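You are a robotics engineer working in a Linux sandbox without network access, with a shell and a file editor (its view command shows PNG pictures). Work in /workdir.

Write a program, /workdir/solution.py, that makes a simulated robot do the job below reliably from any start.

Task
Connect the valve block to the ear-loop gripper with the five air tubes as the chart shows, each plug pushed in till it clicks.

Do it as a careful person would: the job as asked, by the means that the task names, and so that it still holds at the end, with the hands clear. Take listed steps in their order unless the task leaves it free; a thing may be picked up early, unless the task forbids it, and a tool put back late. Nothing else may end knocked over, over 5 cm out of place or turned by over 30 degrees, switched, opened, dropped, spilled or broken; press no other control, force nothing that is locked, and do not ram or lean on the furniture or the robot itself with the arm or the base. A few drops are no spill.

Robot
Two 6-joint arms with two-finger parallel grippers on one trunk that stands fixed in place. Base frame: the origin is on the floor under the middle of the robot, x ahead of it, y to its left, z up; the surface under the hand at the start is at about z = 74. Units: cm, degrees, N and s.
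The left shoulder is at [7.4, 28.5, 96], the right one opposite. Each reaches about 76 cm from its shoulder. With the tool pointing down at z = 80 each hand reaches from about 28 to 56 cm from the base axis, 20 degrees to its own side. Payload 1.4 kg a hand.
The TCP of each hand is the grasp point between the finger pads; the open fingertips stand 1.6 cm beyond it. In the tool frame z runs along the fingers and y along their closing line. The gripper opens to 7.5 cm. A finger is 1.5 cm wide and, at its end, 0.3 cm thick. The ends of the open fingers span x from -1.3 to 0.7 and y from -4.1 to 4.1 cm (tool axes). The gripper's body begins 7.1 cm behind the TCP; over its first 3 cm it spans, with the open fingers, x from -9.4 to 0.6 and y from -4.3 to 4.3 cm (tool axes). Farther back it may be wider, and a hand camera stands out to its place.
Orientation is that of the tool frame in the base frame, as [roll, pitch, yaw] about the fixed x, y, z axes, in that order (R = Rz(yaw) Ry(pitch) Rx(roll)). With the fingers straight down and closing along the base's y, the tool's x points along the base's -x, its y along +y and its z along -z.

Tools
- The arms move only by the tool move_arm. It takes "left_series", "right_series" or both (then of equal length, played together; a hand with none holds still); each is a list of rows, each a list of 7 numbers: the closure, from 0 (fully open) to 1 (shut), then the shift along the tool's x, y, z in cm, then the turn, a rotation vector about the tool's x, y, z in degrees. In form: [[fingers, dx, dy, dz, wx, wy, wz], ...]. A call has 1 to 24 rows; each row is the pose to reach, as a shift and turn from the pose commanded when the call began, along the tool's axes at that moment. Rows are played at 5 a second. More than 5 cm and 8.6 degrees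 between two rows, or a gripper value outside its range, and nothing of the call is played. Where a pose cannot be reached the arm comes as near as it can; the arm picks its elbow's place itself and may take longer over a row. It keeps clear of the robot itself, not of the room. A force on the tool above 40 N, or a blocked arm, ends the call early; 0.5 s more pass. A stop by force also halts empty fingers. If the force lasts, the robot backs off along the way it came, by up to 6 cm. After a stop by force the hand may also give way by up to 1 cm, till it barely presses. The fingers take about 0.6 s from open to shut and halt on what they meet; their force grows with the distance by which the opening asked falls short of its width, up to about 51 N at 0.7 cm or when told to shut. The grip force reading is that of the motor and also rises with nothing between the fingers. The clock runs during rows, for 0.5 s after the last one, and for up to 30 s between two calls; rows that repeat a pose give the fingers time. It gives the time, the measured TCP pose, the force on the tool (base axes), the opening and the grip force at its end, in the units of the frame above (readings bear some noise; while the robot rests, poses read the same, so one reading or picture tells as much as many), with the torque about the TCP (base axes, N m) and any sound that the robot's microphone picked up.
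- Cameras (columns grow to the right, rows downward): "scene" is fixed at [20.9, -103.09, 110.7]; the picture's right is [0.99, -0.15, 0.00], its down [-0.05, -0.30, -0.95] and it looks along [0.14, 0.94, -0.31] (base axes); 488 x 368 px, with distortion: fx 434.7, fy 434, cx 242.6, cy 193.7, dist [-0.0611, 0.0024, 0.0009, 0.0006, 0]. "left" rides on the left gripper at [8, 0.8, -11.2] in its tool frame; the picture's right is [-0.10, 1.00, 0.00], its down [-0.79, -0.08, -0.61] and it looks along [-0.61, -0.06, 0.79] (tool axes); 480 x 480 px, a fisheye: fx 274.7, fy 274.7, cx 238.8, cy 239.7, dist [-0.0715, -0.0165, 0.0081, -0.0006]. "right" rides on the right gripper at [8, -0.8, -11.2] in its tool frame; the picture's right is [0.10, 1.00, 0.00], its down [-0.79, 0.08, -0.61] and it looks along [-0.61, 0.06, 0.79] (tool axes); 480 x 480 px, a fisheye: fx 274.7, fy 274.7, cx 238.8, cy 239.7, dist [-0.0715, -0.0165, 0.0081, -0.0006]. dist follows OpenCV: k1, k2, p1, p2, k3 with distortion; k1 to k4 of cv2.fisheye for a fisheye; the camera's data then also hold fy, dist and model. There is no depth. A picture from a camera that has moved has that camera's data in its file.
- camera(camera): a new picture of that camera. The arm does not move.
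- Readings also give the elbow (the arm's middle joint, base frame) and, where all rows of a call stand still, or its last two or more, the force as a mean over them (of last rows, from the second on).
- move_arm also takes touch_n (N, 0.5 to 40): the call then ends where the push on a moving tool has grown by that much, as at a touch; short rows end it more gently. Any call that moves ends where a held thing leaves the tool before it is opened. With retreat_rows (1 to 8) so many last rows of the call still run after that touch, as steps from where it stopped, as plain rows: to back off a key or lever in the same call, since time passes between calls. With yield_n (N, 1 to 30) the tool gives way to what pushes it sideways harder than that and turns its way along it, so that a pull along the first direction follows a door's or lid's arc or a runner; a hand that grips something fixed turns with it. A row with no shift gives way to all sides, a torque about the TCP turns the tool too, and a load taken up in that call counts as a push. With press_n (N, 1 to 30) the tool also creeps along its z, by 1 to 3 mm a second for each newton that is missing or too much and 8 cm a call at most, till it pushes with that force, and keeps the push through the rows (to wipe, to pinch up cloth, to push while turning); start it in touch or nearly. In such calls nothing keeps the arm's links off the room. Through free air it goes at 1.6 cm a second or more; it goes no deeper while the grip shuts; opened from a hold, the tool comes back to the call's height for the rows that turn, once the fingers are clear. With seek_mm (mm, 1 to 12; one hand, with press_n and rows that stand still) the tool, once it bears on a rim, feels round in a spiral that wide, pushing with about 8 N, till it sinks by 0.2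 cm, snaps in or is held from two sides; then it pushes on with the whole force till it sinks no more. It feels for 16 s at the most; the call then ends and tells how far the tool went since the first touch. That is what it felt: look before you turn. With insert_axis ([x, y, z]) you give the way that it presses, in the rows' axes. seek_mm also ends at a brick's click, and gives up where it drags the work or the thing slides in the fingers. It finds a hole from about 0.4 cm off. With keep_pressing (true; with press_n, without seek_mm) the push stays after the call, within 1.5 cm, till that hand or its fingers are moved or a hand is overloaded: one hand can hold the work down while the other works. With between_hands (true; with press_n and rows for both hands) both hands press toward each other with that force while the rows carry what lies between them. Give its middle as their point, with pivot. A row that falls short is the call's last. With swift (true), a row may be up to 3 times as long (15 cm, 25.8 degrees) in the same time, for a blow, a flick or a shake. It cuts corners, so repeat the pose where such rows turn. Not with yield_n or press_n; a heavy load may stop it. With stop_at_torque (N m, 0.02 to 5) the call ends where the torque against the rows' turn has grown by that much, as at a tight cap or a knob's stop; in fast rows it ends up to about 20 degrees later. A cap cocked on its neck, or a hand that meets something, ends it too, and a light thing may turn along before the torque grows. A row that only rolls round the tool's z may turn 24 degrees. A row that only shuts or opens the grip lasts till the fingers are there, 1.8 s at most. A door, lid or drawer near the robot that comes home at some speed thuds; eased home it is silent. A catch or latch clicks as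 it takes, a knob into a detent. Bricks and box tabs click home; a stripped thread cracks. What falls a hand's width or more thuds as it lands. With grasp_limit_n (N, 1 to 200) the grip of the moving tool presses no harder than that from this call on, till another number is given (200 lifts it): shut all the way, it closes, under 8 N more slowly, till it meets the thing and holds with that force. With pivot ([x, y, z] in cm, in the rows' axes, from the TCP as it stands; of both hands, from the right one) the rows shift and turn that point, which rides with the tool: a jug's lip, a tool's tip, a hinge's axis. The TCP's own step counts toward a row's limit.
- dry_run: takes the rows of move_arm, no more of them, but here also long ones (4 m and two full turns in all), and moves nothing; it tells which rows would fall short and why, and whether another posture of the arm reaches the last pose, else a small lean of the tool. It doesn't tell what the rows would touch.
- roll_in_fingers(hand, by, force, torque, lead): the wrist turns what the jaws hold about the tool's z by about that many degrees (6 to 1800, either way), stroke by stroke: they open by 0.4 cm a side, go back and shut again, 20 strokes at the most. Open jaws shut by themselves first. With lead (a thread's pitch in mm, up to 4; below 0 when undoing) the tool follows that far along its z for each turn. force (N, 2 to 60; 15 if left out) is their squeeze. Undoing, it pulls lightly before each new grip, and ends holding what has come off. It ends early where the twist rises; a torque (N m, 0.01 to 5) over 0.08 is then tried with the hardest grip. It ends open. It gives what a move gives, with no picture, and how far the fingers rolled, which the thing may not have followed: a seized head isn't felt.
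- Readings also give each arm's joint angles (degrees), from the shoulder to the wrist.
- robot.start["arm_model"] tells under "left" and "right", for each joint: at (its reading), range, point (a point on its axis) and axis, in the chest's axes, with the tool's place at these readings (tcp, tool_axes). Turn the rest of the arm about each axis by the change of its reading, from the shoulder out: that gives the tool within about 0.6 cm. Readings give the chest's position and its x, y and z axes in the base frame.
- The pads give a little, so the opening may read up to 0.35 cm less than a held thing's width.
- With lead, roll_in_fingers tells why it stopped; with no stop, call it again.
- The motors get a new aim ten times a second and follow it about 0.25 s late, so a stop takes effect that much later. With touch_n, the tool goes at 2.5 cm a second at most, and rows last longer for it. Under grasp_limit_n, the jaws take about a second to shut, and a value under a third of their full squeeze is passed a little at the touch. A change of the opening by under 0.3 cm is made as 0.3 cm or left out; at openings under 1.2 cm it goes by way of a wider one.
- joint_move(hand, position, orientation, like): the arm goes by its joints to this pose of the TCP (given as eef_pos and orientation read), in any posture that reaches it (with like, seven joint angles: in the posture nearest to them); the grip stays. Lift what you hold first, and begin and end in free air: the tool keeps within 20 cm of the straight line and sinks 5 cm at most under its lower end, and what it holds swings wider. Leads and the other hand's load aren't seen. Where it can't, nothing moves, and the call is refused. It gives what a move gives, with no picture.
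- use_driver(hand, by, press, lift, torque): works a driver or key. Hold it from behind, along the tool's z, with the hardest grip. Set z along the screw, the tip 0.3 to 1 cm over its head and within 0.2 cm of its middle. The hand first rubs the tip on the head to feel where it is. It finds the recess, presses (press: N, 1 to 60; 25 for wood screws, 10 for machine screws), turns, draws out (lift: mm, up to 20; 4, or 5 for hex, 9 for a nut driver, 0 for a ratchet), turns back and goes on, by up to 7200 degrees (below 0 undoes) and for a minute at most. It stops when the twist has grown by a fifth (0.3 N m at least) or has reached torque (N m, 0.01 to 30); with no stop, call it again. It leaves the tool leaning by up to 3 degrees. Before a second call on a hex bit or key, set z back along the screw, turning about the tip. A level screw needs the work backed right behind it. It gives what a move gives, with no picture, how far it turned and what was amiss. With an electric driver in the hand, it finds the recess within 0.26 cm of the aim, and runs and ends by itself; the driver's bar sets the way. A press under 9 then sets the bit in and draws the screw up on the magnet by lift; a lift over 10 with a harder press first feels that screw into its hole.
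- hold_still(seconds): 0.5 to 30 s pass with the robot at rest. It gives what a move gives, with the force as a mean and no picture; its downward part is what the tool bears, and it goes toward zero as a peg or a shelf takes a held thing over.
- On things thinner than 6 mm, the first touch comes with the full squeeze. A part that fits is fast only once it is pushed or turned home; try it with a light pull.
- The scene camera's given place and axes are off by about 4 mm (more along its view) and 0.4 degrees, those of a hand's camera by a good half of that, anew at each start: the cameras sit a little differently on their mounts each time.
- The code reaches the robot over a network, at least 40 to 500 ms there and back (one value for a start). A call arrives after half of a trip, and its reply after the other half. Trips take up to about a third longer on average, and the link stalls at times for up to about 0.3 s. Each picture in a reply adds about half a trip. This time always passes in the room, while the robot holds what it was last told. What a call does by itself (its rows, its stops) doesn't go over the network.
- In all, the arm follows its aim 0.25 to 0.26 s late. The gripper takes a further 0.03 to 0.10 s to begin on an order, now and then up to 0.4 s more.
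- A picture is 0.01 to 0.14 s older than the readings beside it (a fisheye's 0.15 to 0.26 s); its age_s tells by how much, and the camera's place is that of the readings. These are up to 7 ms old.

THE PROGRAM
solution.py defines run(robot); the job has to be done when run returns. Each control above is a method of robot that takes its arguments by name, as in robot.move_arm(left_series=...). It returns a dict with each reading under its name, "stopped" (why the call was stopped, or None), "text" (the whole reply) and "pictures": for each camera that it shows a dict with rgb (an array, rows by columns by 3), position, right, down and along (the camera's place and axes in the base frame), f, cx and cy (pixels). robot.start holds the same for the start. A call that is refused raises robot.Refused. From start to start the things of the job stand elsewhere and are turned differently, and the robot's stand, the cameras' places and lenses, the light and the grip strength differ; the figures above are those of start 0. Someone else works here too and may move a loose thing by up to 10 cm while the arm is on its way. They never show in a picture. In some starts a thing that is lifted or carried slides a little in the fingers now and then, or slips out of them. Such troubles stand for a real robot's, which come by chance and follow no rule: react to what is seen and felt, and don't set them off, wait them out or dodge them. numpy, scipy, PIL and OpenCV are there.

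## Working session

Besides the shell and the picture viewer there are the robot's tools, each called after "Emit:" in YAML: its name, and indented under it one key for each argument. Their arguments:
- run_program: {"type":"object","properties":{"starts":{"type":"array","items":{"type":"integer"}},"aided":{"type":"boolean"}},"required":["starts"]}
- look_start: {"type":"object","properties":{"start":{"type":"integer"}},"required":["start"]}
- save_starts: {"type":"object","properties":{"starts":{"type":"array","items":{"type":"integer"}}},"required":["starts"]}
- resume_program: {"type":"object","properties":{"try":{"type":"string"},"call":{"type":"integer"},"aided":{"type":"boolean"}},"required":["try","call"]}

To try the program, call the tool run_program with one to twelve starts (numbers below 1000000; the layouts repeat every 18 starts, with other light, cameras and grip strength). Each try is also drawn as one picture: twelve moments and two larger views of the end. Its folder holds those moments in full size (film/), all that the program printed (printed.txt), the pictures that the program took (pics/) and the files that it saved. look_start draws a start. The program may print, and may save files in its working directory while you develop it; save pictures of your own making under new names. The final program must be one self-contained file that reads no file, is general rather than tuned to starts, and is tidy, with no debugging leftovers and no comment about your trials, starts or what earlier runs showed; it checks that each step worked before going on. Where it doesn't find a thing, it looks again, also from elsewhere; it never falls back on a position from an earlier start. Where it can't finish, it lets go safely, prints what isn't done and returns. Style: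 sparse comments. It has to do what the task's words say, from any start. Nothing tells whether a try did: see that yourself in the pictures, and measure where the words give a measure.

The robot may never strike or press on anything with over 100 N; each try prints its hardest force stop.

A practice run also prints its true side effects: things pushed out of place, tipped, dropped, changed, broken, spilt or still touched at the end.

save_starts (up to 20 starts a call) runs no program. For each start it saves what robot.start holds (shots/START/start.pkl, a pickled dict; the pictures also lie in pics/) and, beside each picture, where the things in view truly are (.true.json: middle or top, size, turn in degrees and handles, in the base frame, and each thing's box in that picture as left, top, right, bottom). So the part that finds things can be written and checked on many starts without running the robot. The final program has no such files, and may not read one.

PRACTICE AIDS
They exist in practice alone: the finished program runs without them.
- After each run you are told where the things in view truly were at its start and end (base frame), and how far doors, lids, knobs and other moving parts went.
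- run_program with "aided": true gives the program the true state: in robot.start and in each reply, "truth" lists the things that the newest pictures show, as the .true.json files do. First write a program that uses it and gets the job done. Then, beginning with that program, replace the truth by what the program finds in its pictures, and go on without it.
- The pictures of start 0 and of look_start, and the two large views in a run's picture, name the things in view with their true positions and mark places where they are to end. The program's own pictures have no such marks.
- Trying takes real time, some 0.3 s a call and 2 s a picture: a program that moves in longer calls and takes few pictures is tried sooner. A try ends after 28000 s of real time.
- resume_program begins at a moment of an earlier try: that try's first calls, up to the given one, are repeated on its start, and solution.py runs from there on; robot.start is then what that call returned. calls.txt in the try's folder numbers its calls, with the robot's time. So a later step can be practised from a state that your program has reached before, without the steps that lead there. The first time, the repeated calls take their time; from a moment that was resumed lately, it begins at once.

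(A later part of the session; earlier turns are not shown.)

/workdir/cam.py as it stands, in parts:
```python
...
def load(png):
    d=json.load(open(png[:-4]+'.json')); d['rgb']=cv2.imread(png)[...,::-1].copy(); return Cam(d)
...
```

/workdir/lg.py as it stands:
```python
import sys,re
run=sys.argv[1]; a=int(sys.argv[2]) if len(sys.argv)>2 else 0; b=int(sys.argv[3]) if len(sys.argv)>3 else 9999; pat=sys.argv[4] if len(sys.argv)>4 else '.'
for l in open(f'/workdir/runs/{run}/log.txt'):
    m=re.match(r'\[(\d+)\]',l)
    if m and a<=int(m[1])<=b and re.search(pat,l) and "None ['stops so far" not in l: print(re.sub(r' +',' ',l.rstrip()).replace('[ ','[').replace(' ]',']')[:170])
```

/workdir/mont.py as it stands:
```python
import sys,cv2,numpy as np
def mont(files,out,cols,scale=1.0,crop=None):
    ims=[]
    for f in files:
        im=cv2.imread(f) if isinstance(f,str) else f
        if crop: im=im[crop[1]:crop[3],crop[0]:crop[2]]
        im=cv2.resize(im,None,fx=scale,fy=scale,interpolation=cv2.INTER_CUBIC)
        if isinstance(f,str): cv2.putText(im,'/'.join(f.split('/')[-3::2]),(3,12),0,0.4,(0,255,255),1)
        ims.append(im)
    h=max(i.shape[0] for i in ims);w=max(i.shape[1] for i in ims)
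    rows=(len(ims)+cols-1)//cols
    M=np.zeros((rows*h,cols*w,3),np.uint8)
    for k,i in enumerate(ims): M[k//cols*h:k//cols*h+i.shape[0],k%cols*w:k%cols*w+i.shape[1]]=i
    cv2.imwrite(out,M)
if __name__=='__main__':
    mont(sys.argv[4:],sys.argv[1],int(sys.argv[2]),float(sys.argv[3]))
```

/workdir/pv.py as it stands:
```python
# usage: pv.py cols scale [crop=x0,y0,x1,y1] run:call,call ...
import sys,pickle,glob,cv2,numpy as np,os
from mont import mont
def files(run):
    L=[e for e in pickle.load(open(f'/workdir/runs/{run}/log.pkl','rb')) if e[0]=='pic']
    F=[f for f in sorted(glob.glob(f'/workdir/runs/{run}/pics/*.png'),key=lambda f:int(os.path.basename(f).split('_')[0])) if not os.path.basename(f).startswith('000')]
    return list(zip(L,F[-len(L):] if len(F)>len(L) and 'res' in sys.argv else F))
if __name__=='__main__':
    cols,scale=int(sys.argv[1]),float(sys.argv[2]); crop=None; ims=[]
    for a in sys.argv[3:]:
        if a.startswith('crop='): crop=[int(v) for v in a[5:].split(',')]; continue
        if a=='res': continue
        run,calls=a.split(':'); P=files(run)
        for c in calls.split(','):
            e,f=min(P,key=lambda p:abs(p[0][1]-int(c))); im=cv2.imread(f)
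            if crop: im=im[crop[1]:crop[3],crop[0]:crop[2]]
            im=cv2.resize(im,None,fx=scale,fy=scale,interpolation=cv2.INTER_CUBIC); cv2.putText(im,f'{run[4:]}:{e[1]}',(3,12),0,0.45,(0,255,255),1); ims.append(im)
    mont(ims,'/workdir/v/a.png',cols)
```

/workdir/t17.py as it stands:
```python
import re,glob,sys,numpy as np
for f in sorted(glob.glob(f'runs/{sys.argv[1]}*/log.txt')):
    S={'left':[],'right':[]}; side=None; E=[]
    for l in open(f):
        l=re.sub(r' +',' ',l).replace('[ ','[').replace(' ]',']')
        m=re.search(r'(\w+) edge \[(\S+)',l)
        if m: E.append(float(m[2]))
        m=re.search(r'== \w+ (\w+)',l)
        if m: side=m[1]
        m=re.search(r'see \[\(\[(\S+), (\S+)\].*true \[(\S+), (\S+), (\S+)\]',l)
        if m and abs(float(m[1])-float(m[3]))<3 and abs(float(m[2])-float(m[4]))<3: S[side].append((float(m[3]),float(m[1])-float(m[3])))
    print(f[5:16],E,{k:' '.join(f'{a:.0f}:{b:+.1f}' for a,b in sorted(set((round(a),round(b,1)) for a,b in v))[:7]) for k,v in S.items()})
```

View /workdir/runs/019_start12/film.png

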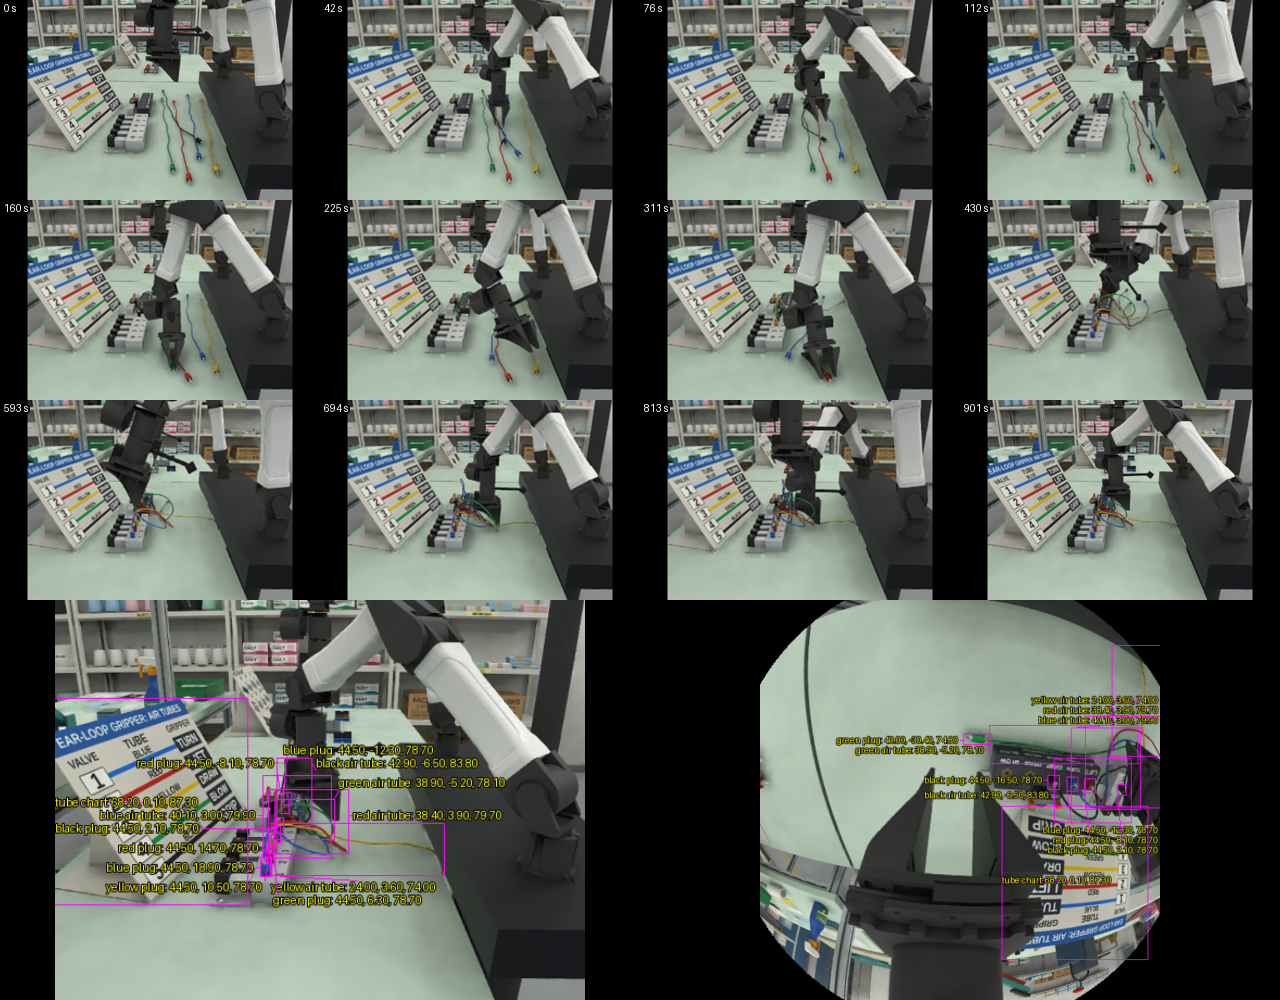

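```bash
cd /workdir && python3 - <<'EOF'
import pickle
L=pickle.load(open('runs/019_start12/log.pkl','rb'))
for name in ('yellow','green'):
  last=None
  for e in L:
    if e[0]=='pic' and e[8]:
        T=[(t['centre']) for t in e[8] if t['name']==name+' plug' and t['centre'][1]<-5 and t['centre'][2]<78]
        if T and (last is None or max(abs(a-b) for a,b in zip(T[0],last))>0.8): print(name,e[1],T,end='; '); last=T[0]
  print()
EOF
python3 lg.py 019_start12 463 530 "glide|pinched|miss" | cut -c1-100; python3 pv.py 4 0.72 crop=0,0,480,330 019_start12:204,233,317,450,465,468,480,730 && echo ok
```

```text
yellow 2 [[16.8, -26.8, 74.7]]; yellow 203 [[16.8, -25.0, 74.8]]; yellow 213 [[16.7, -25.8, 74.8]]; yellow 215 [[16.3, -24.5, 74.8]]; yellow 323 [[15.5, -24.6, 74.8]]; yellow 334 [[10.8, -16.9, 63.7]]; yellow 414 [[11.2, -10.5, 58.9]]; yellow 418 [[11.3, -9.7, 58.5]]; yellow 481 [[10.8, -5.5, 56.3]]; 
green 2 [[36.5, -27.2, 74.7]]; green 140 [[36.6, -28.8, 74.8]]; green 142 [[36.7, -32.8, 74.8]]; green 321 [[34.8, -25.1, 74.8]]; green 334 [[32.9, -20.4, 74.8]]; green 414 [[32.9, -21.2, 74.8]]; green 480 [[33.7, -22.4, 74.8]]; green 498 [[33.7, -23.2, 74.8]]; green 510 [[33.8, -24.5, 74.8]]; green 569 [[39.0, -9.6, 74.8]]; green 598 [[40.2, -11.5, 74.7]]; green 627 [[39.7, -18.2, 74.7]]; green 656 [[40.2, -20.7, 74.7]]; green 714 [[40.2, -24.4, 74.7]]; green 743 [[39.9, -26.2, 74.8]]; 
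[468] glide 1.5 [0. 0.5] 0.91 err [0.25 0.39] gap -0.09 true [11.3, -9.7, 58.5] 123.0 4
[470] glide -0.35 [0. -0.2] 0.91 err [-0.07 -0.1] gap 0.39 true [11.3, -9.7, 58.5] 123.0 4
[471] pinched 1 0.24 [-0.19 0.41 0.03]
[498] glide 1.5 [0. 0.95] 0.75 err [0.25 0.98] gap -0.04 true [11.1, -3.6, 56.2] 122.0 1
[500] glide -0.3 [0. 0.25] 0.86 err [0.18 0.35] gap 0.37 true [10.8, -3.7, 56.4] 120.0 2
[501] pinched 1 0.22 [-0.09 0.58 0.07]
[528] glide 1.5 [0. -0.05] 0.9 err [0.77 0.13] gap -0.03 true [11.6, -2.4, 55.4] 116.0 2
[530] glide -0.6 [0. 0.1] 0.94 err [-0.01 0.02] gap 0.4 true [11.6, -2.4, 55.4] 116.0 2
ok
```

View /workdir/v/a.png

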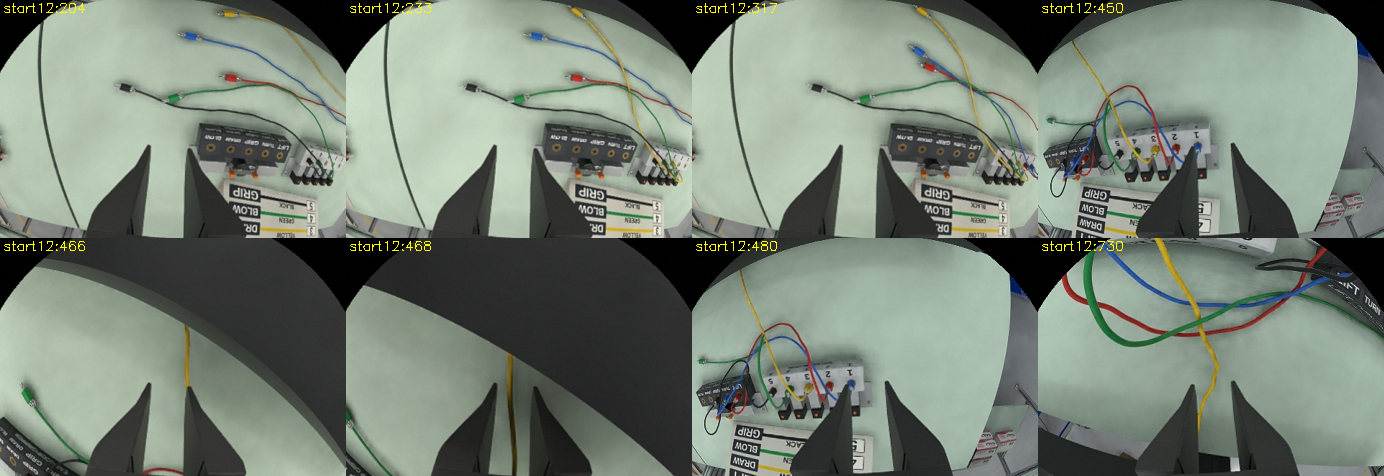

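```bash
cd /workdir && python3 lg.py 019_start12 350 403 "tip|rises|!!|regrip|pull" | cut -c1-120; python3 lg.py 019_start9 84 95 | cut -c1-130;  python3 lg.py 019_start9 140 151 | cut -c1-130; grep -h rises runs/019*/log.txt | sed -E "s/ \['\[.*//" | grep -o -E "': -?[0-9.]+" | sort -k2 -n | uniq -c | tr '\n' ' '; grep -h edges runs/019*/log.txt | sed 's/np.float64//g' | cut -c1-70; python3 t17.py 019 | cut -c1-200; python3 pv.py 4 1.6 crop=140,110,340,300 019_start9:91,148,150 019_start12:380 && echo ok
```

```text
[350] tip [0.28 -0.02 -0.52] held [0.23 0.03] 0.86 w 1.46 m 16 true [44.6, -8.1, 79.7] 31.0 3
[354] tip [0.27 -0.02 -1.31] held [0.28 0.03] 0.79 w 1.46 m 16 true [44.6, -8.1, 78.9] 32.0 3
[354] regrip 60 1.3148467223268268
[357] tip [-0.75 -0.09 2.] held [0.52 0.12] 0.76 w 2.65 m 18 true [44.6, -8.1, 78.9] 32.0 2
[359] tip [0.35 0.24 1.65] held [1.03 -0.22] 0.77 w 2.65 m 16 true [44.6, -8.1, 78.9] 32.0 2
[361] tip [0.37 0.14 1.4] held [0.81 -0.14] 0.75 w 2.65 m 16 true [44.6, -8.1, 78.9] 32.0 2
[363] tip [0.08 0.1 1.41] held [0.64 -0.1] 0.75 w 2.65 m 16 true [44.5, -8.1, 78.9] 32.0 2
[365] tip [0.08 0.04 1.41] held [0.62 -0.] 0.77 w 1.46 m 17 true [44.5, -8.1, 78.9] 32.0 2
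[366] !! None ['heard: snap']
[368] tip [-0. -0.02 -1.37] held [0.66 0.02] 0.8 w 1.46 m 16 true [44.5, -8.1, 78.8] 32.0 2
[371] rises {'red': 0.24} ['[44.5, -8.1, 78.8] 32.0 2']
[373] rises {'red': 0.24} ['[44.5, -8.1, 78.8] 32.0 2']
[375] rises {'red': 0.24} ['[44.5, -8.1, 78.8] 32.0 2']
[376] tip [-5.06 -3.53 11.4] held None 0.05 w 2.65 m 17 true [44.5, -8.1, 78.8] 32.0 2
[376] regrip 60 1.2100000000000029
[379] tip [0.14 -0.02 2.6] held [1.5 0.] 0.74 w 2.65 m 18 true [44.5, -8.1, 78.8] 32.0 2
[381] tip [-0.08 0.2 1.26] held [0.52 -0.19] 0.81 w 2.65 m 16 true [44.5, -8.1, 78.8] 32.0 1
[383] tip [-0.1 0.05 1.15] held [0.41 -0.03] 0.8 w 1.46 m 17 true [44.5, -8.1, 78.8] 33.0 2
[384] pull 0 [-0.07 0.12 0.56]
[385] pull 4 [0.07 0.12 0.76]
[386] !! None ['heard: pop']
[386] pull 8 [2.99 1.55 7.35]
[388] tip [0.26 -0.04 2.79] held [0.19 -0.02] 0.83 w 1.46 m 18 true [44.7, -8.2, 82.7] 32.0 0
[390] tip [-1.11 0.18 3.87] held [0.18 -0.01] 0.84 w 1.46 m 18 true [43.6, -7.8, 83.9] 32.0 1
[392] tip [0.03 0.08 0.6] held [0.23 -0.01] 0.84 w 1.46 m 18 true [44.6, -8.0, 80.6] 32.0 2
[394] tip [-0.01 -0.03 -0.65] held [0.22 -0.01] 0.87 w 1.46 m 17 true [44.5, -8.1, 79.4] 32.0 1
[395] !! None ['heard: snap']
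[397] tip [-0.02 -0.03 -1.3] held [0.31 -0.01] 0.83 w 1.46 m 16 true [44.5, -8.1, 78.7] 32.0 1
[400] rises {'red': 0.12} ['[44.5, -8.1, 78.7] 32.0 1']
[85] survey bla(33 -53 254) blu(29 24 78) blu(23 -32 264) gre(36 -40 254) red(30 18 70) red(32 -38 270) yel(18 16 90) yel(21 -41 2
[85] == yellow left at [18.32 16.12] 90.0 t=118.8 real=175
[85] drag yellow [18.9 7.38] 96 [9. 0.] left (120, 35.0, 0)
[89] glide 1.5 [0. -0.1] 0.9 err [0.54 -0.9] gap -0.03 true [18.1, 16.3, 74.7] 2.0 90
[91] glide -0.6 [0. -0.35] 0.88 err [-0.39 -0.07] gap 0.32 true [18.2, 15.9, 74.8] 7.0 97
[92] pinched 3 0.0 [-0.11 -0.37 -0.09]
[93] Trying again: the fingers missed the yellow tube
[94] pull 0 [-0.09 0.09 2.68]
[141] see [([30.27, 17.09], 70, 1.0, [1.87, 0.4])] true [30.4, 18.2, 74.8] -17.0 90
[141] foreign 2.7 blue 0
[141] foreign 3.7 blue 12
[143] glide 1.5 [-0.05 0.15] 0.92 err [0.02 0.35] gap -0.02 true [30.4, 18.2, 74.8] -17.0 90
[145] glide -0.55 [0.08 0.03] 0.93 err [-0.05 0.06] gap 0.56 true [30.4, 18.2, 74.8] -17.0 90
[146] width 1.43 [-0.11 0.35 0.02] (0, 35.0, 0)
[148] held [-0.37 -0.06] 0.92
[150] tip [-1.11 0.21 4.64] held [-0.41 -0.05] 0.86 w 1.43 m 17 true [43.5, 4.9, 84.7] 33.0 1
[150] held [-0.41 -0.05] 0.86
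[150] Trying again: the red plug sits badly in the fingers
[150] lay [34.5 21.11 75.86] True
      2 ': -0.08      18 ': -0.04      31 ': 0.0      23 ': 0.04       4 ': 0.08       2 ': 0.12       2 ': 0.16       3 ': 0.24       1 ': 0.6 [12] left edges [(15.7), (15.799999999999999)]
[14] right edges [(16.45), (16.549999999999997)]
[12] left edges [(16.9), (17.2)]
[14] right edges [(15.399999999999999), (15.149999999999999)]
[12] left edges [(16.4), (16.549999999999997)]
[14] right edges [(15.649999999999999), (15.549999999999999)]
[12] left edges [(14.849999999999998), (15.099999999999998)]
[14] right edges [(16.45), (16.299999999999997)]
019_start11 [] {'left': '18:-0.1 20:+0.1 24:+0.0 24:+0.1 28:+0.1 29:+0.1 32:+0.1', 'right': '23:+0.1 26:+0.1 33:-0.0 36:+0.1 38:+0.1 38:+0.2'}
019_start12 [] {'left': '20:-0.1 20:-0.0 22:-0.1 24:+0.0 24:+0.1 24:+0.2 25:-0.0', 'right': '25:-0.1 28:-0.1 28:-0.0 34:+0.1'}
019_start16 [] {'left': '19:-0.2 19:-0.1 22:+0.2 23:+0.0 27:+0.1 27:+0.2 28:+0.3', 'right': '21:+0.1 25:+0.2 31:+0.1 32:+0.3 34:+0.3 39:+0.4'}
019_start9/ [] {'left': '22:-0.6 29:-0.0 30:-0.1 34:-0.2 35:-0.1 35:+0.0 39:-0.1', 'right': '18:+0.1 23:+0.0 23:+0.1 24:+0.1 32:+0.1 33:+0.2 36:+0.2'}
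ok
```

```bash
cd /workdir && wc -l src/*.py && cat src/a_base.py
```

```text
  155 src/a_base.py
  171 src/b_view.py
  109 src/c_block.py
  269 src/d_arm.py
   43 src/dbg.py
  690 src/e_job.py
 1437 total
"""Connect the valve block to the ear-loop gripper with the five air tubes.

Units are cm, degrees and N. The left hand serves the valve block, the right hand the gripper's block.
"""
import base64
import itertools
from collections import Counter
from contextlib import suppress
from dataclasses import dataclass, replace
from functools import cached_property
from typing import NamedTuple

import cv2
import numpy as np
from scipy.optimize import least_squares
from scipy.spatial.transform import Rotation

PORTS = {"valve": ["1", "2", "3", "4", "5"], "gripper": ["LIFT", "TURN", "GRIP", "DRAW", "BLOW"]}
CHART = {"blue": ("1", "TURN"), "red": ("2", "LIFT"), "yellow": ("3", "DRAW"),
         "green": ("4", "BLOW"), "black": ("5", "GRIP")}
COLOURS = ["blue", "red", "yellow", "green", "black"]
CHROMA = np.array([[.14, .28, .57], [.67, .17, .16], [.52, .39, .08], [.18, .52, .30]]) - 1 / 3

UP = np.array([0., 0., 1.])
TABLE = 74.0
LYING = TABLE + 0.7
BLOCK_TOP = TABLE + 4.0
# The robot's stand overhangs the table: its lower front edge, and how far ahead the hands keep.
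STAND_EDGE, STAND_FOOT, STAND = 16.4, 79.5, 17.2
PITCH, FRONT = 4.2, 3.423
STEM_TIP, STEM, BODY, PLAY = 2.4, 1.45, 2.06, 0.15

# A plug is held with the tool tilted along it, so that the hand clears the table at the pick and at the port.
TILT = 35.0
AXIS = np.array([np.cos(np.radians(TILT)), 0, np.sin(np.radians(TILT))])
HELD = np.array([0.07, 0, 1.46])
NARROW, WIDE = 2.7, 3.7
SWAYS = np.array([0, 5, -5, 10, -10])


class Trouble(Exception):
    """A step did not work; the job goes on from a new survey."""


class Stop(Trouble):
    """The robot ended a move early."""


def unit(v):
    return np.asarray(v, float) / np.linalg.norm(v)


def turn(vector):
    return Rotation.from_rotvec(vector, degrees=True).as_matrix()


def turn_of(R):
    return Rotation.from_matrix(R).as_rotvec(degrees=True)


def align(a, b):
    v = np.cross(a, b)
    return turn(v / (np.linalg.norm(v) + 1e-12) * np.degrees(np.arctan2(np.linalg.norm(v), a @ b)))


def level(heading):
    h = np.radians(heading)
    return np.stack([np.cos(h), np.sin(h), 0 * h], -1)


def tool_turn(heading, tilt=0.0, lean=0.0):
    """Fingers down with the camera towards the heading, tips tilted that way and leaned to its left."""
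    return turn(UP * heading) @ turn([lean, 0, 0]) @ turn([0, -tilt, 0]) @ np.diag([1., -1., -1.])


def plane(centre, along, across, half_along, half_across, step):
    a, b = (np.arange(-round(h / step), round(h / step) + 1) * step for h in (half_along, half_across))
    return centre + a[:, None, None] * np.asarray(along) + b[None, :, None] * np.asarray(across)


def box_points(low, high):
    return np.array(list(itertools.product(*zip(low, high))), float)


def disc(diameter):
    return cv2.getStructuringElement(cv2.MORPH_ELLIPSE, (diameter, diameter))


@dataclass
class Pose:
    p: np.ndarray
    R: np.ndarray

    def at(self, local):
        return np.asarray(local) @ self.R.T + self.p

    def local(self, point):
        return (np.asarray(point) - self.p) @ self.R

    def moved(self, shift):
        return Pose(self.p + shift, self.R)

    @property
    def yaw(self):
        return np.degrees(np.arctan2(self.R[1, 0], self.R[0, 0]))


class Grasp(NamedTuple):
    """The tool's turn away from a plug's heading, and how it is tilted and leaned."""

    swing: float = 0
    tilt: float = TILT
    lean: float = 0

    @property
    def suits_port(self):
        return abs(self.swing) < 20 and self.tilt == TILT and not self.lean

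    @property
    def opening(self):
        return NARROW + 2.2 * level(self.swing)[1] ** 2


@dataclass
class Plug:
    colour: str
    p: np.ndarray
    heading: float
    score: float
    view: "View"

    def held_at(self, grasp):
        return HELD if grasp.suits_port else HELD - [0.2 + grasp.tilt / 100, 0, 0]

    def shift_in(self, view, axes):
        return view.front_shift(self.colour, self.p, *axes)


class Stretch(Plug):
    """A straight piece of tube. It is thin, so the fingertips' lowest corner has to take it."""

    def held_at(self, grasp):
        return np.array([-0.15 - grasp.tilt / 45, 0, 1.45])

    def shift_in(self, view, axes):
        return view.tube_shift(self.colour, self.p, *axes)


def distinct(plugs, rank):
    """These sightings in their order, without the second ones of the same plug."""
    kept = []
    for plug in sorted(plugs, key=rank):
        if all(other.colour != plug.colour or np.linalg.norm(plug.p - other.p) > 4 for other in kept):
            kept.append(plug)
    return kept
```

```bash
cd /workdir && cat src/b_view.py
```

```text
class View:
    """A fisheye picture of a hand's camera, with the camera's and the tool's place."""

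    def __init__(self, picture, camera, tool=None, hand=None):
        self.rgb = np.asarray(picture["rgb"], np.float32)
        self.f = np.array([picture["f"], picture.get("fy", picture["f"])])
        self.c = np.array([picture["cx"], picture["cy"]])
        self.k = np.array(picture["dist"])
        self.camera, self.tool, self.hand = camera, tool, hand
        self.grey = self.rgb.mean(2)
        self.brass = self.rgb[..., 0] - self.rgb[..., 2]

    def _warp(self, t):
        return 1 + t ** 2 * np.polyval(self.k[::-1], t ** 2)

    def project(self, points):
        X = self.camera.local(points)
        r = np.hypot(X[..., 0], X[..., 1]) + 1e-9
        t = np.minimum(np.arctan2(r, X[..., 2]), 1.6)
        return X[..., :2] * (t * self._warp(t) / r)[..., None] * self.f + self.c

    def rays(self, pixels):
        m = (np.asarray(pixels, float) - self.c) / self.f
        t = r = np.hypot(m[..., 0], m[..., 1]) + 1e-9
        for _ in range(10):
            t = r / self._warp(t)
        return np.concatenate([m * (np.sin(t) / r)[..., None], np.cos(t)[..., None]], -1) @ self.camera.R.T

    def sample(self, image, points):
        uv = self.project(points).astype(np.float32)
        return cv2.remap(image, uv[..., 0], uv[..., 1], cv2.INTER_LINEAR)

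    @cached_property
    def open_part(self):
        """Pixels that show neither the hand nor the lens's rim."""
        mask = np.zeros(self.grey.shape, np.uint8)
        cv2.circle(mask, tuple(int(v) for v in self.c), 268, 1, -1)
        for outline in self.hand:
            cv2.fillPoly(mask, [np.round(outline).astype(np.int32)], 0)
        return np.float32(mask)

    @cached_property
    def past_stand(self):
        """Pixels that look down past the robot's stand."""
        rays, eye = self.rays(np.indices(self.grey.shape[::-1]).T), self.camera.p
        return (rays[..., 2] < 0) & (rays[..., 0] * (eye[2] - STAND_FOOT) > rays[..., 2] * (eye[0] - STAND))

    def table_part(self, boxes):
        """Pixels that show the table, and none of these boxes."""
        mask = self.open_part * self.past_stand
        for pose, low, high in boxes:
            ys = np.linspace(low[1], high[1], 7)
            for y0, y1 in zip(ys, ys[1:]):
                corners = pose.at(box_points([low[0], y0, low[2]], [high[0], y1, high[2]]))
                if self.camera.local(corners)[:, 2].min() > 0:
                    cv2.fillConvexPoly(mask, cv2.convexHull(np.round(self.project(corners)).astype(np.int32)), 0)
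        return mask

    @cached_property
    def tints(self):
        """How much of each tube colour every pixel has, and last how far it is from the bare table."""
        bench = plane(np.array([33, self.camera.p[1], TABLE]), [1, 0, 0], [0, 1, 0], 13, 14, 0.5)
        seen = self.sample(self.rgb, bench)[self.sample(self.open_part, bench) > 0.9]
        seen = seen[seen[:, 1] >= np.percentile(seen[:, 1], 30)] if len(seen) > 30 else self.rgb[:180].reshape(-1, 3)
        n = self.rgb / np.median(seen, 0)
        light = n.mean(2)
        chroma = (n + 0.02) / (3 * light + 0.06)[..., None] - 1 / 3
        size = np.linalg.norm(CHROMA, axis=1)
        along = chroma @ (CHROMA / size[:, None]).T
        pure = along > 0.9 * np.linalg.norm(chroma, axis=2, keepdims=True)
        tints = np.clip(along / size * 1.25, 0, 1) * pure * (along == along.max(2, keepdims=True))
        tints *= np.clip(n.max(2, keepdims=True) / 0.1 - 1, 0, 1)
        shade = cv2.medianBlur(np.uint8(np.clip(light * 160, 110, 255)), 61) / 160
        black = np.clip((0.75 - light / shade) / 0.35, 0, 1) * np.clip(2 - 4 * tints.max(2), 0, 1)
        odd = np.clip(np.abs(n / shade[..., None] - 1).max(2) * 4, 0, 1)
        return [np.float32(m) for m in (*tints.transpose(2, 0, 1), black, odd)]

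    def plugs(self, centre, half, boxes, colours=COLOURS):
        """The plugs that lie on the table around this centre, also where another tube lies across them."""
        step = 0.1
        grid = plane(np.array([*centre[:2], LYING]), [1, 0, 0], [0, 1, 0], *half, step)
        shown = self.table_part(boxes)
        tints = self.sample(np.dstack(self.tints[:-1]) * shown[..., None], grid)
        found = []
        for colour, threshold in itertools.product(colours, (0.5, 0.92)):
            own = np.uint8(tints[..., COLOURS.index(colour)] > threshold)
            others = np.uint8(np.delete(tints, COLOURS.index(colour), 2).max(2) > 0.5)
            bridged = cv2.morphologyEx(own, cv2.MORPH_CLOSE, disc(9)) & cv2.dilate(others, disc(5))
            count, labels, stats, _ = cv2.connectedComponentsWithStats(cv2.morphologyEx(own | bridged, cv2.MORPH_OPEN, disc(9)))
            found += [self._fit_plug(colour, grid[labels == k].mean(0), shown) for k in range(1, count)
                      if 1.3 < stats[k, 4] * step ** 2 < 8 and stats[k, 2:4].max() * step < 4.4]
        return distinct([plug for plug in found if plug.score > 0.25], lambda plug: -round(plug.score, 1))

    def stretches(self, colour, centre, half, boxes):
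        """Places round this centre where the tube runs straight and has room for the fingers."""
        step = 0.15
        grid = plane(np.array([*centre[:2], TABLE + 0.2]), [1, 0, 0], [0, 1, 0], *half, step)
        shown = self.sample(self.table_part(boxes), grid) > 0.9
        own = shown & (self.sample(self.tints[COLOURS.index(colour)], grid) > 0.45)
        free = shown & ((self.sample(self.tints[-1], grid) < 0.9) | cv2.dilate(np.uint8(own), disc(7)).astype(bool))
        room = cv2.distanceTransform(cv2.morphologyEx(np.uint8(free), cv2.MORPH_CLOSE, disc(2)), cv2.DIST_L2, 5) * step
        points, found = grid[own], []
        for p in grid[own & (room > 1.6)]:
            if all(np.linalg.norm(p - other.p) > 1.2 for other in found[-40:]):
                near = points[np.linalg.norm(points - p, axis=1) < 1.8]
                spread, axes = np.linalg.eigh(np.cov(near[:, :2].T, bias=True))
                if spread[0] < 0.22 ** 2 and spread[1] > 0.9 ** 2:
                    found.append(Stretch(colour, near.mean(0), np.degrees(np.arctan2(axes[1, 1], axes[0, 1])), 1, self))
        return found

    def in_the_way(self, plug, heading, opening, boxes):
        """The colour and the nearest point of another tube that fingers opened so wide would meet at this plug."""
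        grid = plane(np.array([-0.5, 0, -0.45]), [1, 0, 0], [0, 1, 0], 2.5, opening / 2 + 0.5, 0.1)
        s, t = np.abs(grid[..., 0]), np.abs(grid[..., 1])
        grid = Pose(plug.p, turn(UP * heading)).at(grid)
        shown, beside = self.sample(self.table_part(boxes), grid) > 0.9, (t > 1.0) | ((s > 1.2) & (t > 0.7))
        hits = {c: grid[shown & (beside & (tint > 0.9) if c == "black" else tint > 0.6)]
                for c, tint in zip(COLOURS, (self.sample(tint, grid) for tint in self.tints)) if c != plug.colour}
        colour = max(hits, key=lambda c: len(hits[c]))
        print("   foreign", opening, colour, len(hits[colour]))  #D
        return (colour, min(hits[colour], key=lambda p: np.linalg.norm(p - plug.p))) if len(hits[colour]) > 25 else None

    def front_shift(self, colour, centre, along, across, needed=0.4, leeway=0.9):
        """How far the front of a plug's body is from where a body at this centre would end, along and across."""
        step = 0.05
        grid = plane(centre + along, along, across, 2.0, 1.0 + leeway, step)
        tint = self.sample(self.tints[COLOURS.index(colour)], grid)
        s, t = np.abs(np.mgrid[-10:11, -20:21] * step - [[[0.5]], [[0]]])
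        body, rim = (s > 0.52) & (t < 0.72), np.where(s < 0.48, (t > 0.3) & (t < 0.8), t > 0.87)
        match = cv2.matchTemplate(tint, np.float32(body / body.sum() - rim / rim.sum()), cv2.TM_CCORR)
        best = np.argwhere(match > match.max() - 0.02).mean(0)
        DBG.front = match.max()  #D
        return (best - (np.array(match.shape) - 1) / 2) * step if match.max() > needed else None

    def tube_shift(self, colour, centre, along, across):
        """How far to the side of this centre the tube passes; nothing where the fingers hide it."""
        step = 0.05
        tint = self.tints[COLOURS.index(colour)] * self.open_part
        tint = self.sample(tint, plane(centre + 0.5 * along, along, across, 1.2, 1.8, step)).mean(0)
        match = np.convolve(tint, np.repeat([-0.5, 0, 1, 0, -0.5], [7, 3, 7, 3, 7]) / 7, "same")
        DBG.front = match.max()  #D
        return np.array([0, match.argmax() - len(match) // 2]) * step * (match.max() > 0.15)

    def _fit_plug(self, colour, centre, shown):
        """The stem points away from the nut and the tube; all round there should be bare table."""
        tint, odd = self.tints[COLOURS.index(colour)] * shown, self.tints[-1] * shown
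        metal = odd * (1 - 0.6 * np.max(self.tints[:-1], 0))
        headings = np.arange(0, 360, 2.0)
        along, across = level(headings)[:, None], level(headings + 90)[:, None]

        def mean(image, lengths, widths):
            s, t = np.array(list(itertools.product(lengths, widths))).T
            return self.sample(image, centre + s[:, None] * along + t[:, None] * across).mean(1)

        tube = mean(tint, np.arange(-3.1, -2.2, 0.15), [-0.15, 0, 0.15])
        farther = [mean(tint, np.arange(-5, -3.4, 0.3), [side]) for side in np.arange(-0.6, 0.7, 0.2)]
        tube = np.maximum(tube, 0.6 * np.max(farther, 0))
        nut = mean(metal, np.arange(-1.9, -1.2, 0.15), np.arange(-0.45, 0.5, 0.15))
        stem = mean(metal, np.arange(1.25, 2.1, 0.15), [-0.15, 0, 0.15])
        body = mean(tint, [-0.85, -0.7, 0.7, 0.85], [-0.6, -0.45, 0.45, 0.6])
        flank = mean(tint, [-0.7, -0.35, 0, 0.35, 0.7], [-0.95, 0.95])
        fit = tube + nut + 0.5 * stem + 1.5 * (body - flank)
        fit = np.convolve(np.r_[fit[-2:], fit, fit[:2]], [1, 2, 3, 2, 1], "valid")
        k = fit.argmax()
        core = mean(tint, [-0.5, 0, 0.5], [-0.3, 0, 0.3])[k]
        spill = max(mean(tint, [-0.8, -0.4, 0, 0.4, 0.8], [side])[k] for side in (-1.55, 1.55))
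        spill = max(spill, mean(tint, [1.7, 2.0, 2.3], [-0.5, 0, 0.5])[k], 2 * mean(tint, [2.4], [0]).mean())
        bare = (mean(shown - odd, [2.4], [0]).mean() + 0.01) / (mean(shown, [2.4], [0]).mean() + 0.02)
        parts = np.clip([4 * core - 2.6, 1.4 - 2 * spill, 3 * bare, 2 * nut[k], 0.5 + tube[k]], 0, 1)
        DBG.parts = parts  #D
        return Plug(colour, centre, headings[k], parts.prod(), self)
```

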